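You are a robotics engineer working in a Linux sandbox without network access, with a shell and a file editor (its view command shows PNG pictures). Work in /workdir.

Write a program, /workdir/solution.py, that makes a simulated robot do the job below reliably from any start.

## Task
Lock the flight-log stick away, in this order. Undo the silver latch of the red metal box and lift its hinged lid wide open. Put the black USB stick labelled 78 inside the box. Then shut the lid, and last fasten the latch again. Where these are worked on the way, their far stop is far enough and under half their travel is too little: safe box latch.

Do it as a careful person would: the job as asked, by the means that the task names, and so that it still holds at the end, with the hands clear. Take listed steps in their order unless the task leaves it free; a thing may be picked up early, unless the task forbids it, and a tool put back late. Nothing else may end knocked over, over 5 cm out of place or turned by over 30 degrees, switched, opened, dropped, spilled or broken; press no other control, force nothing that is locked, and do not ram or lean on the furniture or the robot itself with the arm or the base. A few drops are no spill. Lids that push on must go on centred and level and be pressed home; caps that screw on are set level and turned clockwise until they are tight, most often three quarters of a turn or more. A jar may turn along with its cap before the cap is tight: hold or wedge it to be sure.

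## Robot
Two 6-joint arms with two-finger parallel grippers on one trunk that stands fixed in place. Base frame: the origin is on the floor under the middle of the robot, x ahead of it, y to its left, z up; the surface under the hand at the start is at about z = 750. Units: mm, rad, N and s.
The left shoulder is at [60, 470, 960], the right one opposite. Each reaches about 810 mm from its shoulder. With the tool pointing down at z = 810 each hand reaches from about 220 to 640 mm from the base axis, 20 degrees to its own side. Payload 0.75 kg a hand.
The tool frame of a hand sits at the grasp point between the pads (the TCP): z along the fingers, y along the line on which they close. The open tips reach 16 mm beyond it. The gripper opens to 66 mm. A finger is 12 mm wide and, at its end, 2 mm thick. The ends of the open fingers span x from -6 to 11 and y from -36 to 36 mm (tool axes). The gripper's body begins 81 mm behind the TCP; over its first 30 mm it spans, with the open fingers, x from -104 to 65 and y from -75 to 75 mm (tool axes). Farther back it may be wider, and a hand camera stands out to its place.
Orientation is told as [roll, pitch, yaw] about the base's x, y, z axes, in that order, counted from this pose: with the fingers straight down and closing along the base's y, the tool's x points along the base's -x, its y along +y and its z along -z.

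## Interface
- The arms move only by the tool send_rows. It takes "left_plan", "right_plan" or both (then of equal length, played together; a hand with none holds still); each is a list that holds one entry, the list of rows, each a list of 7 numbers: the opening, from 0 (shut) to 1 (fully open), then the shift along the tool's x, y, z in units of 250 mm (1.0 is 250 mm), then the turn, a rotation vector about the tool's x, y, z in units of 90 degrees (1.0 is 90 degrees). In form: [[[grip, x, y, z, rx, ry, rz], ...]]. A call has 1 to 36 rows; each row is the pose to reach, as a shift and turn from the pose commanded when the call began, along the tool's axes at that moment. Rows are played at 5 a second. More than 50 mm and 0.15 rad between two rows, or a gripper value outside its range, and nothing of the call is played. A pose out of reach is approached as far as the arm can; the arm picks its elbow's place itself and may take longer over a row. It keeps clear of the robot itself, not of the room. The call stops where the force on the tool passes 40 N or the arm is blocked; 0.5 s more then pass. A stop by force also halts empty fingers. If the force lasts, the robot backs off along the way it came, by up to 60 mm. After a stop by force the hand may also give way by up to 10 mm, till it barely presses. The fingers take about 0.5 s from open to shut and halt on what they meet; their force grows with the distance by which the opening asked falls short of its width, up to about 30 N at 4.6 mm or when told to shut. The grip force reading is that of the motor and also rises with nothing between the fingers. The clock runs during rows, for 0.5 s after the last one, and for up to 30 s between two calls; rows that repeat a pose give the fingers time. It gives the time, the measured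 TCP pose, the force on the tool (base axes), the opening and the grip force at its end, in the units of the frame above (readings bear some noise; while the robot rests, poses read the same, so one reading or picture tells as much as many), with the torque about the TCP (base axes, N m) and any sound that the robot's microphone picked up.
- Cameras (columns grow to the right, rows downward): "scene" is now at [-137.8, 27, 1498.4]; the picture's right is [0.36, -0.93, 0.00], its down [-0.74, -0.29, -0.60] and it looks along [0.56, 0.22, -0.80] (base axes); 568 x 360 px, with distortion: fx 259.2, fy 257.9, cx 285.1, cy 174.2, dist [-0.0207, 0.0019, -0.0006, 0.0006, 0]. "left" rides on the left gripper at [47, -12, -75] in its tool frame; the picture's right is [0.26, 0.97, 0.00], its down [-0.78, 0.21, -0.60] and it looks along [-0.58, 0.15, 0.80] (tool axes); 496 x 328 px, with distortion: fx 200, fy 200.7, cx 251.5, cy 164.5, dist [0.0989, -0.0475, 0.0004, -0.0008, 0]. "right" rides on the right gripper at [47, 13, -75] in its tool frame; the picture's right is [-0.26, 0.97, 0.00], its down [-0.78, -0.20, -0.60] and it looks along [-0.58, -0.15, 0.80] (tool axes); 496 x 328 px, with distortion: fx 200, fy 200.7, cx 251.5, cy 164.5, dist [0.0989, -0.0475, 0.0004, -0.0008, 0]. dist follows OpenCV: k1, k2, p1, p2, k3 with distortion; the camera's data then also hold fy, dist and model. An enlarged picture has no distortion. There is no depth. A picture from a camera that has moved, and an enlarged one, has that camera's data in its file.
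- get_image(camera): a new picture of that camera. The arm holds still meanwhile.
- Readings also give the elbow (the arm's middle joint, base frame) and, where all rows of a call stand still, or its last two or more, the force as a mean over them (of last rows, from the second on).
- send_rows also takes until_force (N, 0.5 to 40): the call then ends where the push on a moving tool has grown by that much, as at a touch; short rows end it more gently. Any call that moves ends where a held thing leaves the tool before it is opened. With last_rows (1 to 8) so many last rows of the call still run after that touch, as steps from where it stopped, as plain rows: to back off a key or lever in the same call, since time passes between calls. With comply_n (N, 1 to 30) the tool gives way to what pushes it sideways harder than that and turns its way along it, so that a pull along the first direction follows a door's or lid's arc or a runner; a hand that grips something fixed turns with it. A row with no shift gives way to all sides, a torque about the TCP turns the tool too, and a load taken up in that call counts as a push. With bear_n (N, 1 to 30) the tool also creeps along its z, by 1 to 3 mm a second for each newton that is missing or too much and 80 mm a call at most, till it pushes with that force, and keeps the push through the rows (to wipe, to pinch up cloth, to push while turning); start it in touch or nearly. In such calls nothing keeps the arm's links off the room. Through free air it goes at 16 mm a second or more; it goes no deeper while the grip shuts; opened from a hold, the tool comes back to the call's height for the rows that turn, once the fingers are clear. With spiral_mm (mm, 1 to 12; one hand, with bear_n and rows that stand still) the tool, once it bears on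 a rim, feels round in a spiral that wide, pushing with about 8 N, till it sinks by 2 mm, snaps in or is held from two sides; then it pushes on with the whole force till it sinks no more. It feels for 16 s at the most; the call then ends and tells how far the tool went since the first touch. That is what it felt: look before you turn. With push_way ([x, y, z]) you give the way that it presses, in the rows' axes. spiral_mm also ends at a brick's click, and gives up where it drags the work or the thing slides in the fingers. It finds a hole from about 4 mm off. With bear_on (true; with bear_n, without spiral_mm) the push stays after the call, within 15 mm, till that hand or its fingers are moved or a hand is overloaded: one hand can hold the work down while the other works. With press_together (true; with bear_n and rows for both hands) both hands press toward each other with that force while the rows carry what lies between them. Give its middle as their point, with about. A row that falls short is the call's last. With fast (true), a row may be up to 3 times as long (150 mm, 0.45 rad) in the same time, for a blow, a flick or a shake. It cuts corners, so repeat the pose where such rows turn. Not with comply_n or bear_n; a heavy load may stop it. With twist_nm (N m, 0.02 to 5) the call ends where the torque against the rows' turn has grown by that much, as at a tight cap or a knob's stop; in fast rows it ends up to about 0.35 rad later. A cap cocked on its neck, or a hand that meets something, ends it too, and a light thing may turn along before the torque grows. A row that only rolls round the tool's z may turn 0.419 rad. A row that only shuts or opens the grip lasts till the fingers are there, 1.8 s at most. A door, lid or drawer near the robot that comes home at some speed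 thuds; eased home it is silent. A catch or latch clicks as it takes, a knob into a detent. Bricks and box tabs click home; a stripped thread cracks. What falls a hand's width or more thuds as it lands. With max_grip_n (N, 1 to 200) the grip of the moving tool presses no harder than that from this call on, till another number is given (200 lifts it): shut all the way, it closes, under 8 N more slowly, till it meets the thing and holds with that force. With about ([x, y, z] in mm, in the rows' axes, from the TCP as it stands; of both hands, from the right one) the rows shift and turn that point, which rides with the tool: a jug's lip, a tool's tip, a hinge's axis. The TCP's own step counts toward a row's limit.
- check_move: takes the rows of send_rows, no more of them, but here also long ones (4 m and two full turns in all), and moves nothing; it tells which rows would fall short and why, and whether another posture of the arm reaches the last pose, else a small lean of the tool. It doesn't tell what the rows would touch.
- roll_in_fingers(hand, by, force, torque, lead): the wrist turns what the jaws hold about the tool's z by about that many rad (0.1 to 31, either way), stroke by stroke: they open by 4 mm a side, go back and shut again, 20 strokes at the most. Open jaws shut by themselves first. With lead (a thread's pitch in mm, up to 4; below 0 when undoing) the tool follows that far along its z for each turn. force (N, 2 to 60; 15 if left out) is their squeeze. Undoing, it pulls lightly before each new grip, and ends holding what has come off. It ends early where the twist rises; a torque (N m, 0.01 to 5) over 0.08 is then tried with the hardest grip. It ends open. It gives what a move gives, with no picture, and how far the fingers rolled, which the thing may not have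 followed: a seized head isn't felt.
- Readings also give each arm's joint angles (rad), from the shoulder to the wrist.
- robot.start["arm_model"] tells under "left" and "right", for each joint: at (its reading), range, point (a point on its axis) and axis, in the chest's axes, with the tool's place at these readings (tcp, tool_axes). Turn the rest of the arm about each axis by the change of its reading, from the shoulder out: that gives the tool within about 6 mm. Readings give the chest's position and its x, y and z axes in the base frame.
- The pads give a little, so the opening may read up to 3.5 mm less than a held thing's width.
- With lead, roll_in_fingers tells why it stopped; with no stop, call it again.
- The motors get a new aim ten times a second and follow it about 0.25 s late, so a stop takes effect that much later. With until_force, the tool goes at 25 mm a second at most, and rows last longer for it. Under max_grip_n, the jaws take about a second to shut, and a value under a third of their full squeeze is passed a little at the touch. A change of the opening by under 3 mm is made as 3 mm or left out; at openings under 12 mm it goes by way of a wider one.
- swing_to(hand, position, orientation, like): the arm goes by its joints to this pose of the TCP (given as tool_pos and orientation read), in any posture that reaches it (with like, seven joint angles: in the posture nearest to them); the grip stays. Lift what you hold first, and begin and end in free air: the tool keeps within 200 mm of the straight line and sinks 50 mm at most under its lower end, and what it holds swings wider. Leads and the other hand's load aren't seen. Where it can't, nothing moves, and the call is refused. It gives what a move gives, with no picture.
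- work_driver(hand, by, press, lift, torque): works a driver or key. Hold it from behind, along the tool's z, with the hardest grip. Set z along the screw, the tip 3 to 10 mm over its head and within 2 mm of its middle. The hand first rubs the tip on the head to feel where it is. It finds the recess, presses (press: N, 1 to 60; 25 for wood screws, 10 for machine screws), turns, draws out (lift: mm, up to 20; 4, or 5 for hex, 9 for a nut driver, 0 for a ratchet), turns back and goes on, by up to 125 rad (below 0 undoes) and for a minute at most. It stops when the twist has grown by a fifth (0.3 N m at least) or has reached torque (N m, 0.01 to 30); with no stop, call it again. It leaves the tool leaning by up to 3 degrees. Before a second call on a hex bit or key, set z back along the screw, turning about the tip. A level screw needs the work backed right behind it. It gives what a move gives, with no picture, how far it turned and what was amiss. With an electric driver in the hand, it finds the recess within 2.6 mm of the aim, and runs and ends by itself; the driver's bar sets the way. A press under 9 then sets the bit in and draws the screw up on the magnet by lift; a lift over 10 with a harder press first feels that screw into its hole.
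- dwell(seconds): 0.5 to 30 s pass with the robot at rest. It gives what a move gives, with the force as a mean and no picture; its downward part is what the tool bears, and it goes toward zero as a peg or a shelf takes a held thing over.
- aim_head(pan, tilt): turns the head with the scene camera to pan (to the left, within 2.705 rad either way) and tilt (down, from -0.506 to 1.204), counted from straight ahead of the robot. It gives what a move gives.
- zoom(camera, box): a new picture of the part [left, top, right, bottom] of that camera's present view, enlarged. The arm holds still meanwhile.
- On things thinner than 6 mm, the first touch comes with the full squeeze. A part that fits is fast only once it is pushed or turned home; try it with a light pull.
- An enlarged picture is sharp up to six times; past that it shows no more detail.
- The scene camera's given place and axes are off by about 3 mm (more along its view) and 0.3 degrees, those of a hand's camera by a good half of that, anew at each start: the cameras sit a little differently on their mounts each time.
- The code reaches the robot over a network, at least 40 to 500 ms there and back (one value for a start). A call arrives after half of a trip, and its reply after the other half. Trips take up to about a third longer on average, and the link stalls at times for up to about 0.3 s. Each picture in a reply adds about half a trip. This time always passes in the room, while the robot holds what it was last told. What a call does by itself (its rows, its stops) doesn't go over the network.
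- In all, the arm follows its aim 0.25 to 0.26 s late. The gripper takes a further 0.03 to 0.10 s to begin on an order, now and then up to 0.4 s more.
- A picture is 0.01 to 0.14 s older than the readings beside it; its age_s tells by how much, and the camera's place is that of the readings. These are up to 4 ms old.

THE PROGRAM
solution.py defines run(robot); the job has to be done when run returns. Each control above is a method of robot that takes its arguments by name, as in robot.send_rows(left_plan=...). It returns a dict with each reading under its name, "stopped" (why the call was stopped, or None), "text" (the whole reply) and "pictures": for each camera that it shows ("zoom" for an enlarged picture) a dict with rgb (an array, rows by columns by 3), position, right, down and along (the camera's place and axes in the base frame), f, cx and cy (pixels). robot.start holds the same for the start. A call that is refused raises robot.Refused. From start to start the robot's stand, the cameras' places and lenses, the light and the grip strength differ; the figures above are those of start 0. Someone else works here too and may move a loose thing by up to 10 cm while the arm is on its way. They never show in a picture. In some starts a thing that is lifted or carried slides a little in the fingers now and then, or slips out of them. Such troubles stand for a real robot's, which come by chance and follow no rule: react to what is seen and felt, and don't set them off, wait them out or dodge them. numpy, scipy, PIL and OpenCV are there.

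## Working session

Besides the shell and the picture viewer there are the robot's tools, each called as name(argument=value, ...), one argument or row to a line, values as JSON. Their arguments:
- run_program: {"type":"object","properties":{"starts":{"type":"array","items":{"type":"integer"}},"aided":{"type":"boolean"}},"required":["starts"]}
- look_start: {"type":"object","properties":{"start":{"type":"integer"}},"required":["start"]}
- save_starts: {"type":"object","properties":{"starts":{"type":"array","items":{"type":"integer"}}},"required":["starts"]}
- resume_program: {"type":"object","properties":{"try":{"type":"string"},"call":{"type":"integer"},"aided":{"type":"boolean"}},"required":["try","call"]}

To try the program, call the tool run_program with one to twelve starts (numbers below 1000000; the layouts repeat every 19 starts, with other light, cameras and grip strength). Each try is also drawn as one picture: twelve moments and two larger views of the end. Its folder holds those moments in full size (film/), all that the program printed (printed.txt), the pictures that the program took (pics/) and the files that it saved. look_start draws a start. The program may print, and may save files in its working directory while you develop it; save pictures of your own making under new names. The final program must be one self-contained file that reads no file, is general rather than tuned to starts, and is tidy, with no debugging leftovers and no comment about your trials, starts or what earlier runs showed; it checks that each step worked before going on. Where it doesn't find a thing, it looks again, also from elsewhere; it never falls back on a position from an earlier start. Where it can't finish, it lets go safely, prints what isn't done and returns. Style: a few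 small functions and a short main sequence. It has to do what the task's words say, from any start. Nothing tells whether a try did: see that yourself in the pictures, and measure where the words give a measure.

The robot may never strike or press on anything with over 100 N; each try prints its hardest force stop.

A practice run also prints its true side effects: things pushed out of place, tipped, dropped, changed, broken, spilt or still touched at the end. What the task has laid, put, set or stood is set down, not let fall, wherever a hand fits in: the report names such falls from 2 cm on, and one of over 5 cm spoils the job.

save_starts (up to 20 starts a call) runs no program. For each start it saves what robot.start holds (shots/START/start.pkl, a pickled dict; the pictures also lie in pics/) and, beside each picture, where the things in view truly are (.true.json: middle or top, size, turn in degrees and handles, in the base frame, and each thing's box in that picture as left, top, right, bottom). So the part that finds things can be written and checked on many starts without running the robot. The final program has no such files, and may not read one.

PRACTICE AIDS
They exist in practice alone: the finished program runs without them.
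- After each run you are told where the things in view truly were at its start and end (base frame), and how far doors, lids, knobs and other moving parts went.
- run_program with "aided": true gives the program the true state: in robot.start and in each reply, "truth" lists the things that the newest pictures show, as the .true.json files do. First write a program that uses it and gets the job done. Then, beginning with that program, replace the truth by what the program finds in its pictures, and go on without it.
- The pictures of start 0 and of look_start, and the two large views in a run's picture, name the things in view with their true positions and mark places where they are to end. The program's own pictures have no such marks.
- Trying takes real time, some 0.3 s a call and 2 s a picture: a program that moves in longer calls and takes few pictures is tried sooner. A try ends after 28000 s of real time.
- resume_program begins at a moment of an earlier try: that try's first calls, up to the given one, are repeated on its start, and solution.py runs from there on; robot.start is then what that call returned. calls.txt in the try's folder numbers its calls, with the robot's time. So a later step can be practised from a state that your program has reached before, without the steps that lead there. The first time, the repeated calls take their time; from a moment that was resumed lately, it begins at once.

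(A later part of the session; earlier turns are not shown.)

View /tmp/m0.png

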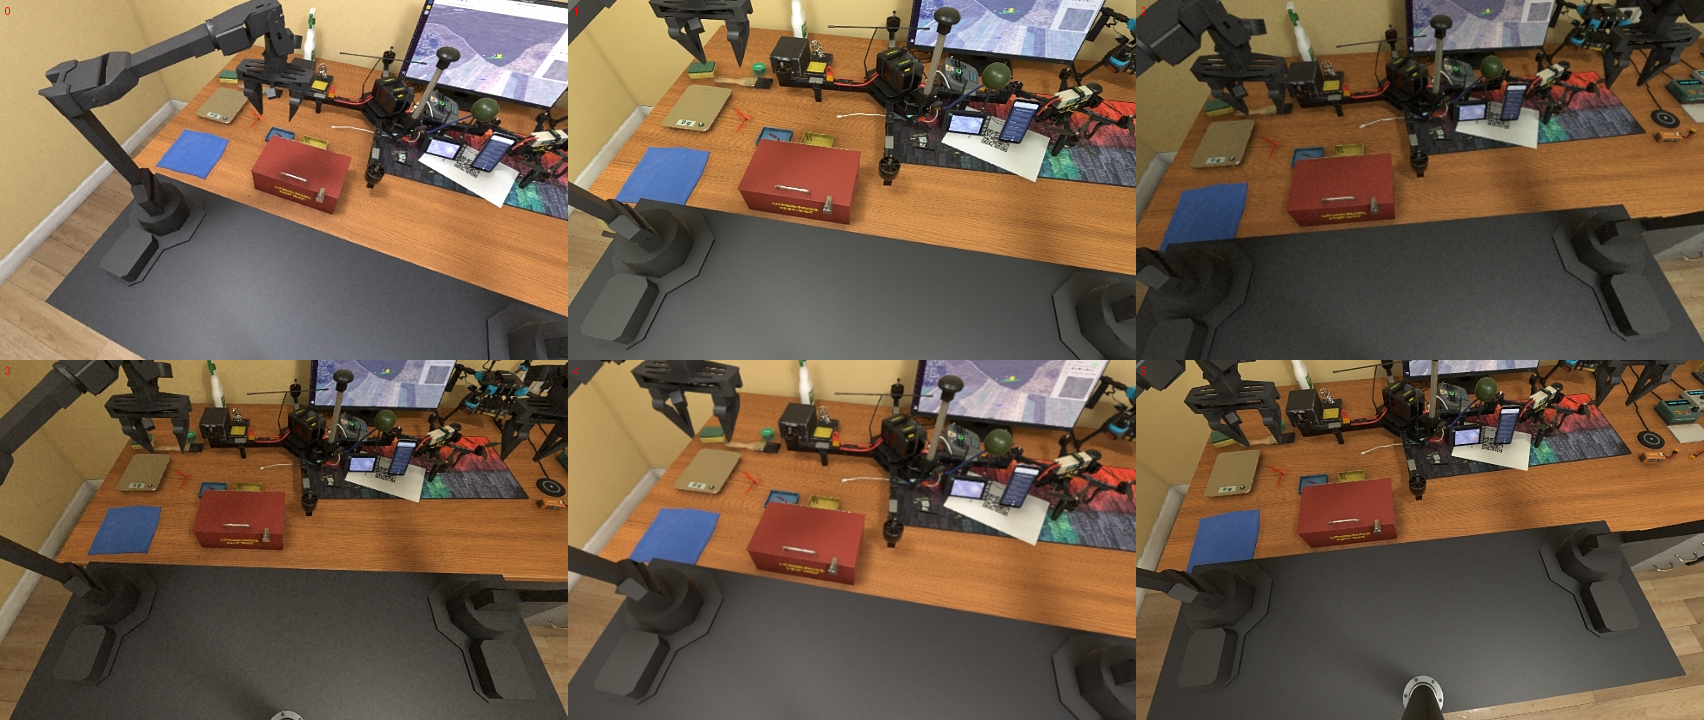

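View /tmp/m1.png

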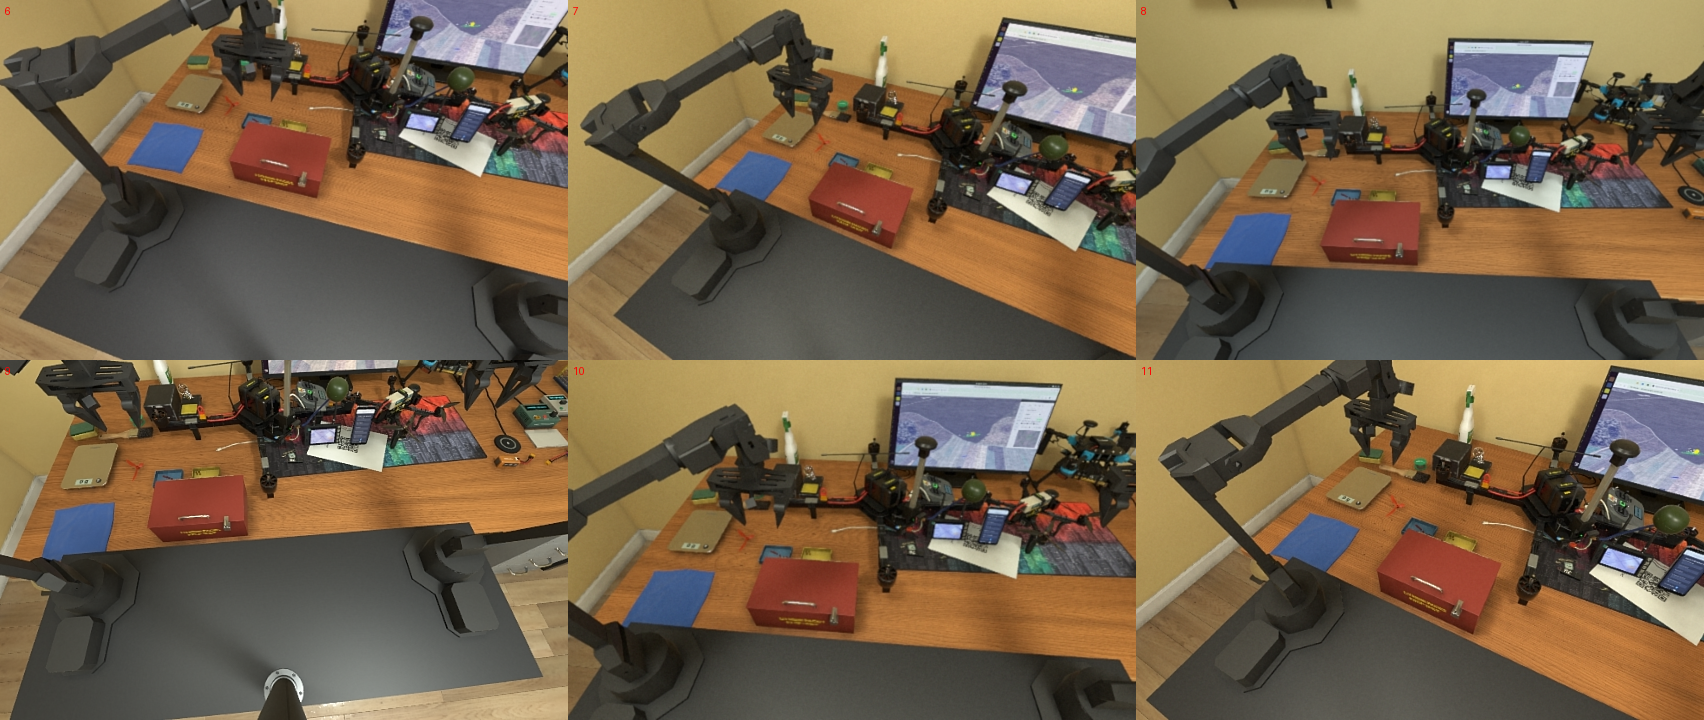

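View /tmp/m2.png

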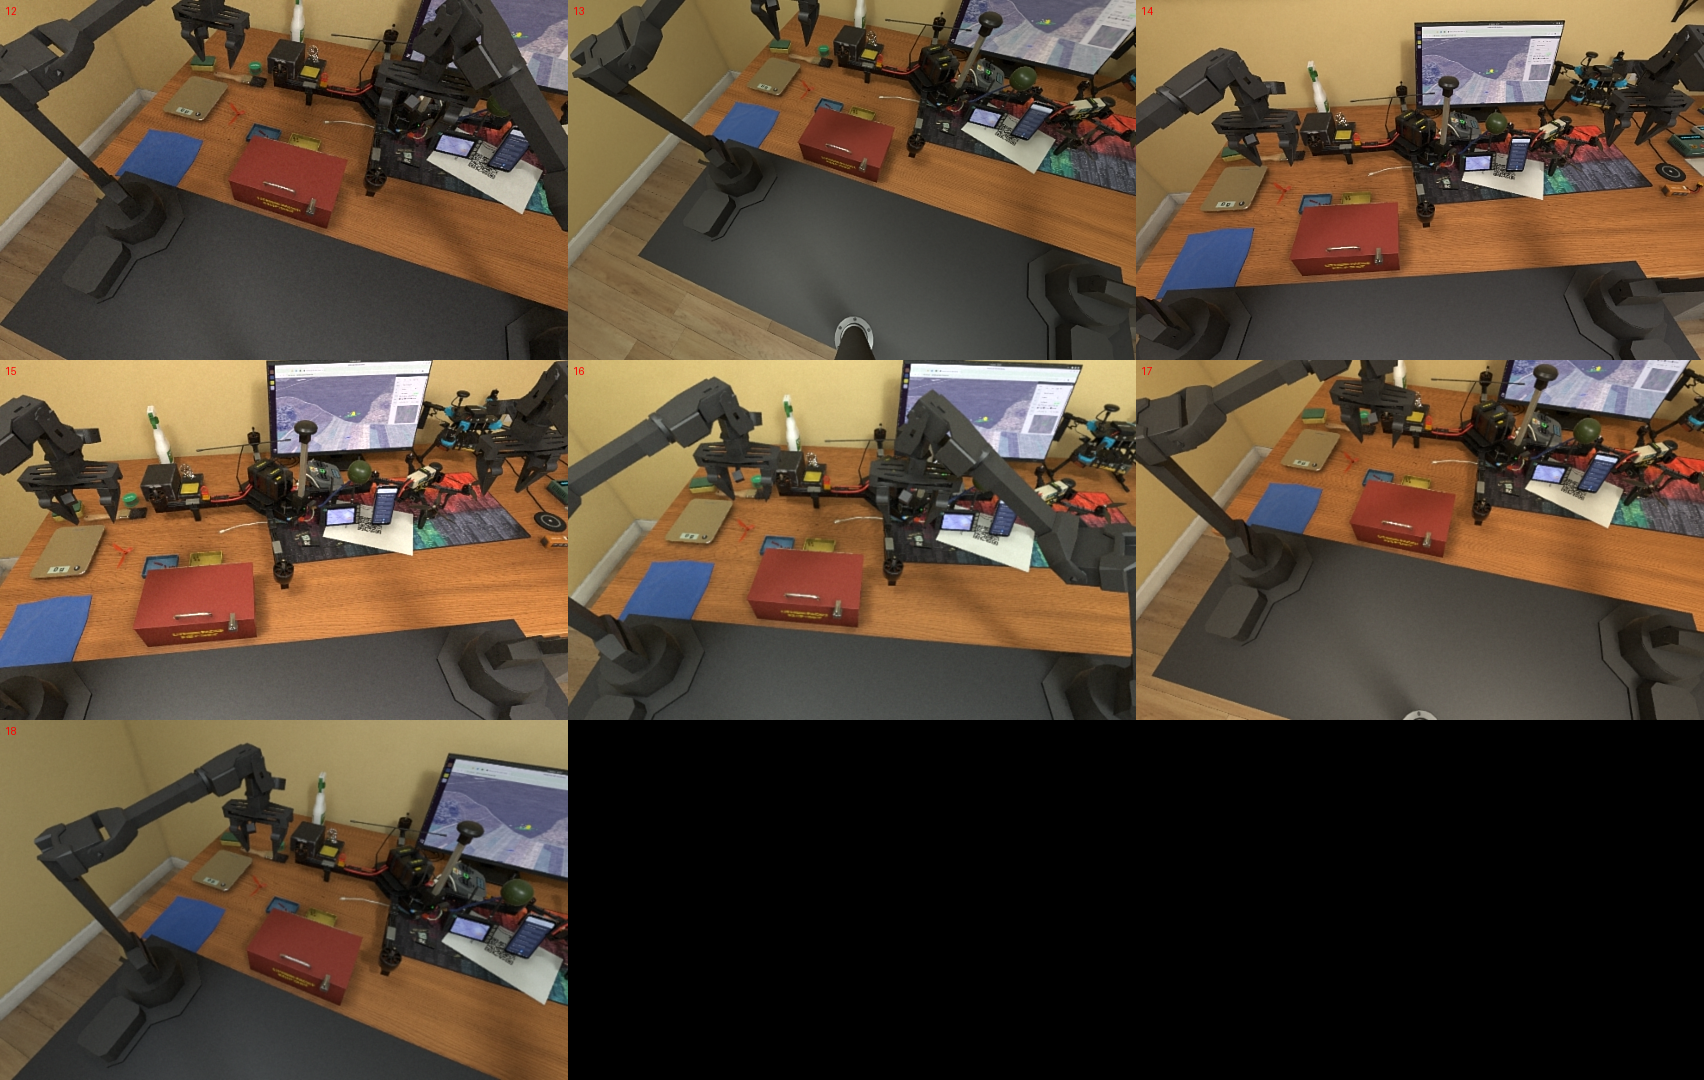

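```bash
cd /workdir; python3 -c "
import json,pickle
for i in range(19):
    s=pickle.load(open(f'shots/{i}/start.pkl','rb'))
    T={}
    for c in ['scene','left','right']:
        for t in json.load(open(f'shots/{i}/pics/000_{c}.true.json'))['things']: T[t['name']]=t
    print(i,s['left_tool_pos'],s['right_tool_pos'],s['chest position'],s['head pan, tilt'])
    for n in ['safe box latch','safe box lid','usb stick','battery safe box']:
        t=T.get(n)
        if t: print('   ',{k:v for k,v in t.items() if k not in('box','moves')})
    print('   ',[n for n in T if n not in ['safe box latch','safe box lid','usb stick','battery safe box']])
"
```

```text
0 [279.4, 218.0, 1125.3] [300.4, -469.5, 1158.1] [0.0, -0.2, 960.0] [0.374, 0.923]
    {'name': 'safe box latch', 'centre': [277.0, 80.0, 861.0], 'handles': [[272.0, 80.0, 867.0]], 'axis': [0.0, 0.0, -1.0], 'pivot': [272.0, 80.0, 855.0], 'now': 0.0, 'shut_open': [0.0, 90.0]}
    {'name': 'safe box lid', 'centre': [368.0, 170.0, 853.0], 'handles': [[291.0, 170.0, 883.0]], 'axis': [0.0, 1.0, 0.0], 'pivot': [458.0, 170.0, 850.0], 'now': -0.0, 'shut_open': [0.0, 100.0]}
    {'name': 'usb stick', 'centre': [594.0, -155.0, 758.0], 'size': [20.0, 10.0, 71.0], 'yaw': -4.0, 'tilt': 90, 'foot_top_z': [753.0, 762.0]}
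    {'name': 'battery safe box', 'centre': [359.0, 170.0, 802.0], 'size': [280.0, 191.0, 105.0], 'yaw': -90.0, 'tilt': 0, 'foot_top_z': [750.0, 855.0]}
    ['propeller nut', 'aisle side heavy motor', 'aisle side propeller', 'aisle side small motor']
1 [314.8, 325.4, 1176.2] [300.7, -470.2, 1158.6] [-0.0, 0.1, 960.1] [0.175, 0.937]
    {'name': 'safe box latch', 'centre': [227.0, 130.0, 861.0], 'handles': [[222.0, 130.0, 867.0]], 'axis': [0.0, 0.0, -1.0], 'pivot': [222.0, 130.0, 855.0], 'now': 0.0, 'shut_open': [0.0, 90.0]}
    {'name': 'safe box lid', 'centre': [318.0, 220.0, 853.0], 'handles': [[241.0, 220.0, 883.0]], 'axis': [0.0, 1.0, 0.0], 'pivot': [408.0, 220.0, 850.0], 'now': -0.0, 'shut_open': [0.0, 100.0]}
    {'name': 'usb stick', 'centre': [544.0, -105.0, 758.0], 'size': [20.0, 10.0, 71.0], 'yaw': -4.0, 'tilt': 90, 'foot_top_z': [753.0, 762.0]}
    {'name': 'battery safe box', 'centre': [309.0, 220.0, 802.0], 'size': [280.0, 191.0, 105.0], 'yaw': -90.0, 'tilt': 0, 'foot_top_z': [750.0, 855.0]}
    ['aisle side propeller', 'aisle side small motor', 'propeller nut']
2 [320.7, 269.4, 1125.4] [300.6, -469.8, 1158.0] [-0.0, -0.3, 960.0] [-0.096, 0.953]
    {'name': 'safe box latch', 'centre': [227.0, 80.0, 861.0], 'handles': [[222.0, 80.0, 867.0]], 'axis': [0.0, 0.0, -1.0], 'pivot': [222.0, 80.0, 855.0], 'now': 0.0, 'shut_open': [0.0, 90.0]}
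    {'name': 'safe box lid', 'centre': [318.0, 170.0, 853.0], 'handles': [[241.0, 170.0, 883.0]], 'axis': [0.0, 1.0, 0.0], 'pivot': [408.0, 170.0, 850.0], 'now': -0.0, 'shut_open': [0.0, 100.0]}
    {'name': 'usb stick', 'centre': [544.0, -155.0, 758.0], 'size': [20.0, 10.0, 71.0], 'yaw': -4.0, 'tilt': 90, 'foot_top_z': [753.0, 762.0]}
    {'name': 'battery safe box', 'centre': [309.0, 170.0, 802.0], 'size': [280.0, 191.0, 105.0], 'yaw': -90.0, 'tilt': 0, 'foot_top_z': [750.0, 855.0]}
    ['propeller nut', 'aisle side propeller', 'aisle side small motor', 'blue parts tray', 'yellow parts tray', 'aisle side heavy motor']
3 [310.8, 280.4, 1147.5] [300.4, -470.0, 1158.4] [0.1, -0.1, 960.0] [0.038, 0.984]
    {'name': 'safe box latch', 'centre': [277.0, 80.0, 861.0], 'handles': [[272.0, 80.0, 867.0]], 'axis': [0.0, 0.0, -1.0], 'pivot': [272.0, 80.0, 855.0], 'now': 0.0, 'shut_open': [0.0, 90.0]}
    {'name': 'safe box lid', 'centre': [368.0, 170.0, 853.0], 'handles': [[291.0, 170.0, 883.0]], 'axis': [0.0, 1.0, 0.0], 'pivot': [458.0, 170.0, 850.0], 'now': -0.0, 'shut_open': [0.0, 100.0]}
    {'name': 'usb stick', 'centre': [594.0, -155.0, 758.0], 'size': [20.0, 10.0, 71.0], 'yaw': -4.0, 'tilt': 90, 'foot_top_z': [753.0, 762.0]}
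    {'name': 'battery safe box', 'centre': [359.0, 170.0, 802.0], 'size': [280.0, 191.0, 105.0], 'yaw': -90.0, 'tilt': 0, 'foot_top_z': [750.0, 855.0]}
    ['propeller nut', 'aisle side propeller', 'aisle side small motor']
4 [254.8, 331.7, 1197.1] [300.1, -469.8, 1158.2] [-0.0, 0.2, 959.9] [0.183, 0.939]
    {'name': 'safe box latch', 'centre': [227.0, 130.0, 861.0], 'handles': [[222.0, 130.0, 867.0]], 'axis': [0.0, 0.0, -1.0], 'pivot': [222.0, 130.0, 855.0], 'now': 0.0, 'shut_open': [0.0, 90.0]}
    {'name': 'safe box lid', 'centre': [318.0, 220.0, 853.0], 'handles': [[241.0, 220.0, 883.0]], 'axis': [0.0, 1.0, 0.0], 'pivot': [408.0, 220.0, 850.0], 'now': -0.0, 'shut_open': [0.0, 100.0]}
    {'name': 'usb stick', 'centre': [544.0, -105.0, 758.0], 'size': [20.0, 10.0, 71.0], 'yaw': -4.0, 'tilt': 90, 'foot_top_z': [753.0, 762.0]}
    {'name': 'battery safe box', 'centre': [309.0, 220.0, 802.0], 'size': [280.0, 191.0, 105.0], 'yaw': -90.0, 'tilt': 0, 'foot_top_z': [750.0, 855.0]}
    ['aisle side propeller', 'aisle side small motor']
5 [314.2, 277.0, 1125.5] [300.5, -470.2, 1158.3] [-0.1, 0.2, 959.8] [-0.12, 1.086]
    {'name': 'safe box latch', 'centre': [227.0, 80.0, 861.0], 'handles': [[222.0, 80.0, 867.0]], 'axis': [0.0, 0.0, -1.0], 'pivot': [222.0, 80.0, 855.0], 'now': 0.0, 'shut_open': [0.0, 90.0]}
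    {'name': 'safe box lid', 'centre': [318.0, 170.0, 853.0], 'handles': [[241.0, 170.0, 883.0]], 'axis': [0.0, 1.0, 0.0], 'pivot': [408.0, 170.0, 850.0], 'now': -0.0, 'shut_open': [0.0, 100.0]}
    {'name': 'usb stick', 'centre': [544.0, -155.0, 758.0], 'size': [20.0, 10.0, 71.0], 'yaw': -4.0, 'tilt': 90, 'foot_top_z': [753.0, 762.0]}
    {'name': 'battery safe box', 'centre': [309.0, 170.0, 802.0], 'size': [280.0, 191.0, 105.0], 'yaw': -90.0, 'tilt': 0, 'foot_top_z': [750.0, 855.0]}
    ['aisle side propeller', 'propeller nut', 'aisle side small motor', 'blue parts tray', 'yellow parts tray', 'aisle side heavy motor']
6 [294.6, 197.1, 1124.9] [300.8, -470.0, 1157.8] [0.1, -0.0, 959.9] [0.276, 0.977]
    {'name': 'safe box latch', 'centre': [277.0, 80.0, 861.0], 'handles': [[272.0, 80.0, 867.0]], 'axis': [0.0, 0.0, -1.0], 'pivot': [272.0, 80.0, 855.0], 'now': 0.0, 'shut_open': [0.0, 90.0]}
    {'name': 'safe box lid', 'centre': [368.0, 170.0, 853.0], 'handles': [[291.0, 170.0, 883.0]], 'axis': [0.0, 1.0, 0.0], 'pivot': [458.0, 170.0, 850.0], 'now': -0.0, 'shut_open': [0.0, 100.0]}
    {'name': 'usb stick', 'centre': [594.0, -155.0, 758.0], 'size': [20.0, 10.0, 71.0], 'yaw': -4.0, 'tilt': 90, 'foot_top_z': [753.0, 762.0]}
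    {'name': 'battery safe box', 'centre': [359.0, 170.0, 802.0], 'size': [280.0, 191.0, 105.0], 'yaw': -90.0, 'tilt': 0, 'foot_top_z': [750.0, 855.0]}
    ['propeller nut', 'aisle side heavy motor', 'aisle side propeller', 'aisle side small motor', 'yellow parts tray']
7 [287.3, 362.1, 1125.7] [300.9, -470.6, 1158.0] [-0.1, 0.1, 959.9] [0.438, 0.85]
    {'name': 'safe box latch', 'centre': [227.0, 130.0, 861.0], 'handles': [[222.0, 130.0, 867.0]], 'axis': [0.0, 0.0, -1.0], 'pivot': [222.0, 130.0, 855.0], 'now': 0.0, 'shut_open': [0.0, 90.0]}
    {'name': 'safe box lid', 'centre': [318.0, 220.0, 853.0], 'handles': [[241.0, 220.0, 883.0]], 'axis': [0.0, 1.0, 0.0], 'pivot': [408.0, 220.0, 850.0], 'now': -0.0, 'shut_open': [0.0, 100.0]}
    {'name': 'usb stick', 'centre': [544.0, -105.0, 758.0], 'size': [20.0, 10.0, 71.0], 'yaw': -4.0, 'tilt': 90, 'foot_top_z': [753.0, 762.0]}
    {'name': 'battery safe box', 'centre': [309.0, 220.0, 802.0], 'size': [280.0, 191.0, 105.0], 'yaw': -90.0, 'tilt': 0, 'foot_top_z': [750.0, 855.0]}
    ['aisle side propeller', 'aisle side small motor', 'blue parts tray', 'propeller nut', 'yellow parts tray']
8 [322.8, 266.7, 1124.9] [300.5, -470.1, 1157.9] [0.0, -0.1, 960.0] [0.044, 0.778]
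    {'name': 'safe box latch', 'centre': [227.0, 80.0, 861.0], 'handles': [[222.0, 80.0, 867.0]], 'axis': [0.0, 0.0, -1.0], 'pivot': [222.0, 80.0, 855.0], 'now': 0.0, 'shut_open': [0.0, 90.0]}
    {'name': 'safe box lid', 'centre': [318.0, 170.0, 853.0], 'handles': [[241.0, 170.0, 883.0]], 'axis': [0.0, 1.0, 0.0], 'pivot': [408.0, 170.0, 850.0], 'now': -0.0, 'shut_open': [0.0, 100.0]}
    {'name': 'usb stick', 'centre': [544.0, -155.0, 758.0], 'size': [20.0, 10.0, 71.0], 'yaw': -4.0, 'tilt': 90, 'foot_top_z': [753.0, 762.0]}
    {'name': 'battery safe box', 'centre': [309.0, 170.0, 802.0], 'size': [280.0, 191.0, 105.0], 'yaw': -90.0, 'tilt': 0, 'foot_top_z': [750.0, 855.0]}
    ['propeller nut', 'aisle side propeller', 'aisle side small motor', 'blue parts tray', 'yellow parts tray', 'aisle side heavy motor']
9 [303.7, 288.2, 1156.2] [300.6, -469.7, 1158.2] [0.2, -0.0, 960.0] [-0.087, 1.101]
    {'name': 'safe box latch', 'centre': [227.0, 130.0, 861.0], 'handles': [[222.0, 130.0, 867.0]], 'axis': [0.0, 0.0, -1.0], 'pivot': [222.0, 130.0, 855.0], 'now': 0.0, 'shut_open': [0.0, 90.0]}
    {'name': 'safe box lid', 'centre': [318.0, 220.0, 853.0], 'handles': [[241.0, 220.0, 883.0]], 'axis': [0.0, 1.0, 0.0], 'pivot': [408.0, 220.0, 850.0], 'now': -0.0, 'shut_open': [0.0, 100.0]}
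    {'name': 'usb stick', 'centre': [544.0, -105.0, 758.0], 'size': [20.0, 10.0, 71.0], 'yaw': -4.0, 'tilt': 90, 'foot_top_z': [753.0, 762.0]}
    {'name': 'battery safe box', 'centre': [309.0, 220.0, 802.0], 'size': [280.0, 191.0, 105.0], 'yaw': -90.0, 'tilt': 0, 'foot_top_z': [750.0, 855.0]}
    ['propeller nut', 'aisle side propeller', 'aisle side small motor', 'aisle side heavy motor', 'yellow parts tray']
10 [279.0, 219.2, 1125.8] [300.6, -469.7, 1157.8] [-0.0, -0.0, 960.0] [0.082, 0.787]
    {'name': 'safe box latch', 'centre': [227.0, 80.0, 861.0], 'handles': [[222.0, 80.0, 867.0]], 'axis': [0.0, 0.0, -1.0], 'pivot': [222.0, 80.0, 855.0], 'now': 0.0, 'shut_open': [0.0, 90.0]}
    {'name': 'safe box lid', 'centre': [318.0, 170.0, 853.0], 'handles': [[241.0, 170.0, 883.0]], 'axis': [0.0, 1.0, 0.0], 'pivot': [408.0, 170.0, 850.0], 'now': -0.0, 'shut_open': [0.0, 100.0]}
    {'name': 'usb stick', 'centre': [544.0, -155.0, 758.0], 'size': [20.0, 10.0, 71.0], 'yaw': -4.0, 'tilt': 90, 'foot_top_z': [753.0, 762.0]}
    {'name': 'battery safe box', 'centre': [309.0, 170.0, 802.0], 'size': [280.0, 191.0, 105.0], 'yaw': -90.0, 'tilt': 0, 'foot_top_z': [750.0, 855.0]}
    ['propeller nut', 'aisle side heavy motor', 'aisle side propeller', 'aisle side small motor', 'yellow parts tray', 'blue parts tray']
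11 [354.6, 391.3, 1126.2] [300.4, -470.4, 1158.0] [-0.0, -0.1, 960.1] [0.478, 0.826]
    {'name': 'safe box latch', 'centre': [227.0, 130.0, 861.0], 'handles': [[222.0, 130.0, 867.0]], 'axis': [0.0, 0.0, -1.0], 'pivot': [222.0, 130.0, 855.0], 'now': 0.0, 'shut_open': [0.0, 90.0]}
    {'name': 'safe box lid', 'centre': [318.0, 220.0, 853.0], 'handles': [[241.0, 220.0, 883.0]], 'axis': [0.0, 1.0, 0.0], 'pivot': [408.0, 220.0, 850.0], 'now': -0.0, 'shut_open': [0.0, 100.0]}
    {'name': 'usb stick', 'centre': [544.0, -105.0, 758.0], 'size': [20.0, 10.0, 71.0], 'yaw': -4.0, 'tilt': 90, 'foot_top_z': [753.0, 762.0]}
    {'name': 'battery safe box', 'centre': [309.0, 220.0, 802.0], 'size': [280.0, 191.0, 105.0], 'yaw': -90.0, 'tilt': 0, 'foot_top_z': [750.0, 855.0]}
    ['aisle side propeller', 'aisle side small motor', 'blue parts tray', 'yellow parts tray', 'outer heavy motor', 'broken propeller']
12 [362.8, 352.3, 1125.8] [285.7, -52.4, 1123.3] [-0.0, -0.1, 960.2] [0.339, 0.948]
    {'name': 'safe box latch', 'centre': [227.0, 80.0, 861.0], 'handles': [[222.0, 80.0, 867.0]], 'axis': [0.0, 0.0, -1.0], 'pivot': [222.0, 80.0, 855.0], 'now': 0.0, 'shut_open': [0.0, 90.0]}
    {'name': 'safe box lid', 'centre': [318.0, 170.0, 853.0], 'handles': [[241.0, 170.0, 883.0]], 'axis': [0.0, 1.0, 0.0], 'pivot': [408.0, 170.0, 850.0], 'now': -0.0, 'shut_open': [0.0, 100.0]}
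    {'name': 'usb stick', 'centre': [544.0, -156.0, 758.0], 'size': [20.0, 10.0, 71.0], 'yaw': -4.0, 'tilt': 90, 'foot_top_z': [753.0, 762.0]}
    {'name': 'battery safe box', 'centre': [310.0, 170.0, 802.0], 'size': [280.0, 191.0, 105.0], 'yaw': -90.0, 'tilt': 0, 'foot_top_z': [750.0, 855.0]}
    ['propeller nut', 'aisle side heavy motor', 'frame standoff', 'blue parts tray', 'yellow parts tray', 'outer heavy motor', 'broken propeller', 'microfibre cloth']
13 [274.0, 316.6, 1198.5] [300.6, -470.3, 1158.6] [-0.1, -0.0, 960.0] [0.356, 1.061]
    {'name': 'safe box latch', 'centre': [227.0, 130.0, 861.0], 'handles': [[222.0, 130.0, 867.0]], 'axis': [0.0, 0.0, -1.0], 'pivot': [222.0, 130.0, 855.0], 'now': 0.0, 'shut_open': [0.0, 90.0]}
    {'name': 'safe box lid', 'centre': [318.0, 220.0, 853.0], 'handles': [[241.0, 220.0, 883.0]], 'axis': [0.0, 1.0, 0.0], 'pivot': [408.0, 220.0, 850.0], 'now': -0.0, 'shut_open': [0.0, 100.0]}
    {'name': 'usb stick', 'centre': [544.0, -105.0, 758.0], 'size': [20.0, 10.0, 71.0], 'yaw': -4.0, 'tilt': 90, 'foot_top_z': [753.0, 762.0]}
    {'name': 'battery safe box', 'centre': [309.0, 220.0, 802.0], 'size': [280.0, 191.0, 105.0], 'yaw': -90.0, 'tilt': 0, 'foot_top_z': [750.0, 855.0]}
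    ['aisle side propeller', 'aisle side small motor', 'propeller nut']
14 [320.6, 269.2, 1125.8] [300.6, -470.5, 1157.9] [-0.1, -0.1, 960.0] [-0.068, 0.796]
    {'name': 'safe box latch', 'centre': [227.0, 80.0, 861.0], 'handles': [[222.0, 80.0, 867.0]], 'axis': [0.0, 0.0, -1.0], 'pivot': [222.0, 80.0, 855.0], 'now': 0.0, 'shut_open': [0.0, 90.0]}
    {'name': 'safe box lid', 'centre': [318.0, 170.0, 853.0], 'handles': [[241.0, 170.0, 883.0]], 'axis': [0.0, 1.0, 0.0], 'pivot': [408.0, 170.0, 850.0], 'now': -0.0, 'shut_open': [0.0, 100.0]}
    {'name': 'usb stick', 'centre': [544.0, -155.0, 758.0], 'size': [20.0, 10.0, 71.0], 'yaw': -4.0, 'tilt': 90, 'foot_top_z': [753.0, 762.0]}
    {'name': 'battery safe box', 'centre': [309.0, 170.0, 802.0], 'size': [280.0, 191.0, 105.0], 'yaw': -90.0, 'tilt': 0, 'foot_top_z': [750.0, 855.0]}
    ['propeller nut', 'aisle side propeller', 'aisle side small motor', 'frame standoff', 'blue parts tray', 'yellow parts tray', 'aisle side heavy motor']
15 [327.2, 310.2, 1125.7] [300.3, -469.7, 1158.3] [-0.1, 0.1, 959.9] [-0.099, 0.808]
    {'name': 'safe box latch', 'centre': [227.0, 80.0, 861.0], 'handles': [[222.0, 80.0, 867.0]], 'axis': [0.0, 0.0, -1.0], 'pivot': [222.0, 80.0, 855.0], 'now': 0.0, 'shut_open': [0.0, 90.0]}
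    {'name': 'safe box lid', 'centre': [318.0, 170.0, 853.0], 'handles': [[241.0, 170.0, 883.0]], 'axis': [0.0, 1.0, 0.0], 'pivot': [408.0, 170.0, 850.0], 'now': -0.0, 'shut_open': [0.0, 100.0]}
    {'name': 'usb stick', 'centre': [544.0, -155.0, 758.0], 'size': [20.0, 10.0, 71.0], 'yaw': -4.0, 'tilt': 90, 'foot_top_z': [753.0, 762.0]}
    {'name': 'battery safe box', 'centre': [309.0, 170.0, 802.0], 'size': [280.0, 191.0, 105.0], 'yaw': -90.0, 'tilt': 0, 'foot_top_z': [750.0, 855.0]}
    ['aisle side propeller', 'aisle side small motor', 'blue parts tray', 'propeller nut', 'yellow parts tray']
16 [324.7, 264.4, 1125.0] [285.5, -53.4, 1123.7] [-0.1, 0.2, 960.0] [0.096, 0.815]
    {'name': 'safe box latch', 'centre': [227.0, 80.0, 861.0], 'handles': [[222.0, 80.0, 867.0]], 'axis': [0.0, 0.0, -1.0], 'pivot': [222.0, 80.0, 855.0], 'now': 0.0, 'shut_open': [0.0, 90.0]}
    {'name': 'safe box lid', 'centre': [318.0, 170.0, 853.0], 'handles': [[241.0, 170.0, 883.0]], 'axis': [0.0, 1.0, 0.0], 'pivot': [408.0, 170.0, 850.0], 'now': -0.0, 'shut_open': [0.0, 100.0]}
    {'name': 'usb stick', 'centre': [544.0, -156.0, 758.0], 'size': [20.0, 10.0, 71.0], 'yaw': -4.0, 'tilt': 90, 'foot_top_z': [753.0, 762.0]}
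    {'name': 'battery safe box', 'centre': [310.0, 170.0, 802.0], 'size': [280.0, 191.0, 105.0], 'yaw': -90.0, 'tilt': 0, 'foot_top_z': [750.0, 855.0]}
    ['propeller nut', 'aisle side heavy motor', 'frame standoff', 'blue parts tray', 'yellow parts tray']
17 [289.2, 204.3, 1125.1] [300.6, -469.7, 1158.0] [0.1, 0.2, 959.9] [0.223, 1.021]
    {'name': 'safe box latch', 'centre': [227.0, 80.0, 861.0], 'handles': [[222.0, 80.0, 867.0]], 'axis': [0.0, 0.0, -1.0], 'pivot': [222.0, 80.0, 855.0], 'now': 0.0, 'shut_open': [0.0, 90.0]}
    {'name': 'safe box lid', 'centre': [318.0, 170.0, 853.0], 'handles': [[241.0, 170.0, 883.0]], 'axis': [0.0, 1.0, 0.0], 'pivot': [408.0, 170.0, 850.0], 'now': -0.0, 'shut_open': [0.0, 100.0]}
    {'name': 'usb stick', 'centre': [544.0, -155.0, 758.0], 'size': [20.0, 10.0, 71.0], 'yaw': -4.0, 'tilt': 90, 'foot_top_z': [753.0, 762.0]}
    {'name': 'battery safe box', 'centre': [309.0, 170.0, 802.0], 'size': [280.0, 191.0, 105.0], 'yaw': -90.0, 'tilt': 0, 'foot_top_z': [750.0, 855.0]}
    ['propeller nut', 'aisle side heavy motor', 'aisle side propeller', 'aisle side small motor', 'yellow parts tray', 'blue parts tray']
18 [343.9, 307.0, 1125.4] [300.3, -469.9, 1158.2] [-0.0, 0.1, 960.1] [0.419, 0.784]
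    {'name': 'safe box latch', 'centre': [227.0, 80.0, 861.0], 'handles': [[222.0, 80.0, 867.0]], 'axis': [0.0, 0.0, -1.0], 'pivot': [222.0, 80.0, 855.0], 'now': 0.0, 'shut_open': [0.0, 90.0]}
    {'name': 'safe box lid', 'centre': [318.0, 170.0, 853.0], 'handles': [[241.0, 170.0, 883.0]], 'axis': [0.0, 1.0, 0.0], 'pivot': [408.0, 170.0, 850.0], 'now': -0.0, 'shut_open': [0.0, 100.0]}
    {'name': 'usb stick', 'centre': [544.0, -155.0, 758.0], 'size': [20.0, 10.0, 71.0], 'yaw': -4.0, 'tilt': 90, 'foot_top_z': [753.0, 762.0]}
    {'name': 'battery safe box', 'centre': [309.0, 170.0, 802.0], 'size': [280.0, 191.0, 105.0], 'yaw': -90.0, 'tilt': 0, 'foot_top_z': [750.0, 855.0]}
    ['aisle side propeller', 'blue parts tray', 'aisle side small motor', 'propeller nut', 'yellow parts tray', 'aisle side heavy motor']
```

```bash
cd /workdir; cat > solution.py <<'E'
import numpy as np
def run(robot):
    r=robot.aim_head(pan=0.0,tilt=0.85)
    print(r['text']); print(r.keys(), r['pictures'].keys())
    r=robot.get_image(camera='scene'); p=r['pictures']['scene']
    print(r['text']); print(r.keys())
    def proj(X):
        d=np.array(X)-p['position']; z=d@p['along']
        return p['cx']+p['f']*(d@p['right'])/z, p['cy']+p['f']*(d@p['down'])/z
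    for X,w in [((272,80,867),47),((330,170,850),90),((594,-155,758),47),((594,-155,758),120)]:
        u,v=proj(X); h=w*360/568
        r=robot.zoom(camera='scene',box=[int(u-w),int(v-h),int(u+w),int(v+h)])
        print(r['text']); print({k:(v if k!='rgb' else v.shape) for k,v in r['pictures']['zoom'].items()})
    r=robot.zoom(camera='left',box=[120,0,260,90])
    print({k:(v if k!='rgb' else v.shape) for k,v in r['pictures']['zoom'].items()})
    r=robot.check_move(left_plan=[[[1,0,0,0.5,0,0,0],[1,-3,0,0.5,0,0,0]]]); print(r)
E
```

```text
(no output)
```

run_program(
  starts=[0],
  aided=true,
)

```text
start 0: the program ran to its end; ended at 3 s after 8 calls; force stops 0; side effects: none; picture: runs/002_start0/film.png
truly, at the start (base frame, mm): safe box latch middle [277.0, 80.0, 861.0], turned to 0.0 degrees (shut 0.0, open 90.0); safe box lid middle [368.0, 170.0, 853.0], turned to -0.0 degrees (shut 0.0, open 100.0); usb stick middle [594.0, -155.0, 758.0], turned -4.0 degrees; battery safe box middle [359.0, 170.0, 802.0], turned -90.0 degrees; propeller nut middle [409.0, -53.0, 907.0], turned -90.0 degrees; aisle side heavy motor middle [409.0, -53.0, 860.0], turned to -0.0 degrees (shut 0.0, open 360.0); aisle side propeller middle [601.0, -540.0, 870.0], turned -90.0 degrees; aisle side small motor middle [607.0, -556.0, 857.0], turned to 0.0 degrees (shut 0.0, open 360.0)
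truly, at the end (base frame, mm): safe box latch middle [277.0, 80.0, 861.0], turned to 0.0 degrees (shut 0.0, open 90.0); safe box lid middle [368.0, 170.0, 853.0], turned to -0.0 degrees (shut 0.0, open 100.0); usb stick middle [594.0, -155.0, 758.0], turned -4.0 degrees; battery safe box middle [359.0, 170.0, 802.0], turned -90.0 degrees; propeller nut middle [409.0, -53.0, 907.0], turned -90.0 degrees; aisle side heavy motor middle [409.0, -53.0, 860.0], turned to -0.0 degrees (shut 0.0, open 360.0); aisle side propeller middle [601.0, -540.0, 870.0], turned -90.0 degrees; aisle side small motor middle [607.0, -556.0, 857.0], turned to 0.0 degrees (shut 0.0, open 360.0)
truly, parts that move: safe box latch turns from 0 (shut) to 90 (open) degrees: 0 at the start, 0 to 0 on the way, 0 at the end; safe box lid turns from 0 (shut) to 100 (open) degrees: -0 at the start, -0 to -0 on the way, -0 at the end; aisle side heavy motor turns from 0 (shut) to 360 (open) degrees: -0 at the start, -0 to -0 on the way, -0 at the end; aisle side small motor turns from 0 (shut) to 360 (open) degrees: 0 at the start, 0 to 0 on the way, 0 at the end
1 , -0.6599]), 'along': array([ 0.6599, -0.0009, -0.7514]), 'f': 1531.9, 'cx': 59.5, 'cy': 257.1, 'age_s': 0.092, 'rgb': (357, 568, 3)}
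2.32 times; it has an f, cx and cy of its own
{'position': array([-1.2880e+02, -1.0000e-01,  1.5039e+03]), 'right': array([-0.0013, -1.    ,  0.    ]), 'down': array([-0.7514,  0.001 , -0.6599]), 'along': array([ 0.6599, -0.0009, -0.7514]), 'f': 601.3, 'cx': 194.9, 'cy': 209.5, 'age_s': 0.095, 'rgb': (357, 568, 3)}
{'position': array([ 232.2,  205.3, 1200.5]), 'right': array([-0.2537,  0.9672,  0.0099]), 'down': array([0.7799, 0.1986, 0.5936]), 'along': array([ 0.5721,  0.1584, -0.8047]), 'f': 735.7, 'cx': 465.1, 'cy': 583.0, 'age_s': 0.114, 'rgb': (324, 496, 3)}
{'stopped': None, 'text': 'left hand would fall short: row 2 (row 2: the arm is stretched; short by 475.0 mm and 0.0 rad; no clear posture reaches the last pose from here)', 'left hand would fall short': 'row 2 (row 2: the arm is stretched; short by 475.0 mm and 0.0 rad; no clear posture reaches the last pose from here)', 'truth': [{'name': 'safe box latch', 'centre': [277.0, 80.0, 861.0], 'handles': [[272.0, 80.0, 867.0]], 'moves': 'turns', 'axis': [0.0, 0.0, -1.0], 'pivot': [272.0, 80.0, 855.0], 'now': 0.0, 'shut_open': [0.0, 90.0]}, {'name': 'safe box lid', 'centre': [368.0, 170.0, 853.0], 'handles': [[291.0, 170.0, 883.0]], 'moves': 'turns', 'axis': [0.0, 1.0, 0.0], 'pivot': [458.0, 170.0, 850.0], 'now': -0.0, 'shut_open': [0.0, 100.0]}, {'name': 'usb stick', 'centre': [594.0, -155.0, 758.0], 'size': [20.0, 10.0, 71.0], 'yaw': -4.0, 'tilt': 90, 'foot_top_z': [753.0, 762.0]}, {'name': 'battery safe box', 'centre': [359.0, 170.0, 802.0], 'size': [280.0, 191.0, 105.0], 'yaw': -90.0, 'tilt': 0, 'foot_top_z': [750.0, 855.0]}, {'name': 'propeller nut', 'centre': [409.0, -53.0, 907.0], 'size': [13.0, 11.0, 8.0], 'yaw': -90.0, 'tilt': 0, 'foot_top_z': [903.0, 911.0]}, {'name': 'aisle side heavy motor', 'centre': [409.0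, -53.0, 860.0], 'handles': [[409.0, -53.0, 852.0]], 'moves': 'turns', 'axis': [0.0, 0.0, 1.0], 'pivot': [409.0, -53.0, 842.0], 'now': -0.0, 'shut_open': [0.0, 360.0]}, {'name': 'aisle side propeller', 'centre': [601.0, -540.0, 870.0], 'size': [141.0, 150.0, 8.0], 'yaw': -90.0, 'tilt': 0, 'foot_top_z': [866.0, 874.0]}, {'name': 'aisle side small motor', 'centre': [607.0, -556.0, 857.0], 'handles': [[607.0, -556.0, 860.0]], 'moves': 'turns', 'axis': [0.0, 0.0, 1.0], 'pivot': [607.0, -556.0, 850.0], 'now': 0.0, 'shut_open': [0.0, 360.0]}], 'pictures': {}}
```

```bash
cd /workdir; ls -R runs/002_start0; cat runs/002_start0/calls.txt; head -c 2500 runs/002_start0/printed.txt
```

```text
runs/002_start0:
calls.txt
film
film.png
pics
printed.txt
solution.py

runs/002_start0/film:
00_0s.png
01_0s.png
02_0s.png
03_2s.png
04_2s.png
05_2s.png
06_2s.png
07_2s.png
08_2s.png
09_3s.png
10_3s.png
11_3s.png

runs/002_start0/pics:
000_left.json
000_left.png
000_right.json
000_right.png
000_scene.json
000_scene.png
002_scene.json
002_scene.png
003_zoom.json
003_zoom.png
004_zoom.json
004_zoom.png
005_zoom.json
005_zoom.png
006_zoom.json
006_zoom.png
007_zoom.json
007_zoom.png
1 1.4 s aim_head
2 1.5 s get_image
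3 1.8 s zoom
4 2.1 s zoom
5 2.3 s zoom
6 2.6 s zoom
7 2.8 s zoom
8 3.1 s check_move
t: 1.4
left_tool_pos: [279.4, 218.1, 1125.2]
left_orientation: [0.007, 0.007, -0.002]
left_wrist_force: [2.8, -2.6, 5.1]
left_moment: [0.16, 0.3, 0.0]
left_gripper_width: 66.0
left_grasp_force: 0.1
left_joint angles: [0.853, -0.056, 0.0, 1.419, 0.002, 1.789, 0.852]
left_elbow: [88.0, 438.1, 1263.1]
right_tool_pos: [300.4, -469.3, 1158.3]
right_orientation: [0.002, 0.007, -0.002]
right_wrist_force: [-4.9, 2.4, -4.9]
right_moment: [-0.09, -0.23, -0.05]
right_gripper_width: 66.0
right_grasp_force: 0.1
right_joint angles: [0.002, -0.335, 0.0, 1.585, 0.002, 1.901, 0.002]
right_elbow: [16.8, -470.1, 1262.9]
chest position: [0.0, -0.2, 960.0]
chest axes: [[1.0, 0.0, 0.0], [0.0, 1.0, 0.0], [0.0, 0.0, 1.0]]
head pan, tilt: [-0.002, 0.85]
dict_keys(['stopped', 'text', 't', 'left_tool_pos', 'left_orientation', 'left_wrist_force', 'left_moment', 'left_gripper_width', 'left_grasp_force', 'left_joint angles', 'left_elbow', 'right_tool_pos', 'right_orientation', 'right_wrist_force', 'right_moment', 'right_gripper_width', 'right_grasp_force', 'right_joint angles', 'right_elbow', 'chest position', 'chest axes', 'head pan, tilt', 'truth', 'pictures']) dict_keys([])
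taken
dict_keys(['stopped', 'text', 'taken', 'truth', 'pictures'])
5.89 times; it has an f, cx and cy of its own
{'position': array([-1.2880e+02, -1.0000e-01,  1.5039e+03]), 'right': array([-0.0013, -1.    ,  0.    ]), 'down': array([-0.7514,  0.001 , -0.6599]), 'along': array([ 0.6599, -0.0009, -0.7514]), 'f': 1527.5, 'cx': 456.5, 'cy': -63.9, 'age_s': 0.087, 'rgb': (357, 568, 3)}
3.09 times; it has an f, cx and cy of its own
{'position': array([-1.2880e+02, -1.0000e-01,  1.5039e+03]), 'right': array([-0.0013, -1.    ,  0.    ]), 'down': array([-0.7514,  0.001 , -0.6599]), 'along': array([ 0.6599, -0.0009, -0.7514]), 'f': 800.6, 'cx': 459.3, 'cy': 91.2, 'age_s': 0.11, 'rgb': (357, 568, 3)}
5.91 times; it has an f, cx and cy of its own
{'position': array([-1.2880e+02, -1.0000e-01,  1.5039e+03]), 'right': array([-0.0013, -1.    ,  0.    ]), 'down': array([-0.7514,  0.001 , -0.6599]), 'along': array([ 0.6599, -0.0009, -0.7514]), 'f': 1531.9, 'cx': 59.5, 'cy': 257.1, 'age_s': 0.092, 'rgb': (357, 568, 3)}
2.32 times; it has an f, cx and cy of its own
{'position': array([-1.2880e+02, -1.0000e-01,  1.5039e+03]), 'right': array([-0.0013, -1.    ,  0.    ]), 'down': array([-0.7514,  0.001 , -0.6599]), 'along': array([ 0.6599, -0.0009, -0.7514]), 'f': 601.3, 'cx': 194.9, 'cy': 209.5, 'age_s': 0.095, 'rgb': (357, 568, 3)}
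```

```bash
cd /workdir; cat > mont.py <<'E'
import sys
from PIL import Image, ImageDraw
def mont(files,out,cols=2,scale=1.0):
    ims=[Image.open(f).convert('RGB') for f in files]
    w=int(max(i.width for i in ims)*scale); h=int(max(i.height for i in ims)*scale)
    M=Image.new('RGB',(w*cols,h*((len(ims)+cols-1)//cols)))
    for k,(i,f) in enumerate(zip(ims,files)):
        i=i.resize((int(i.width*scale),int(i.height*scale)),Image.LANCZOS)
        ImageDraw.Draw(i).text((3,3),'/'.join(f.split('/')[-3::2]),fill=(0,255,0))
        M.paste(i,((k%cols)*w,(k//cols)*h))
    M.save(out)
if __name__=='__main__':
    mont(sys.argv[3:],'/tmp/m.png',int(sys.argv[1]),float(sys.argv[2]))
E
python3 mont.py 2 1.3 runs/002_start0/pics/00[3-6]_zoom.png
```

```text
(no output)
```

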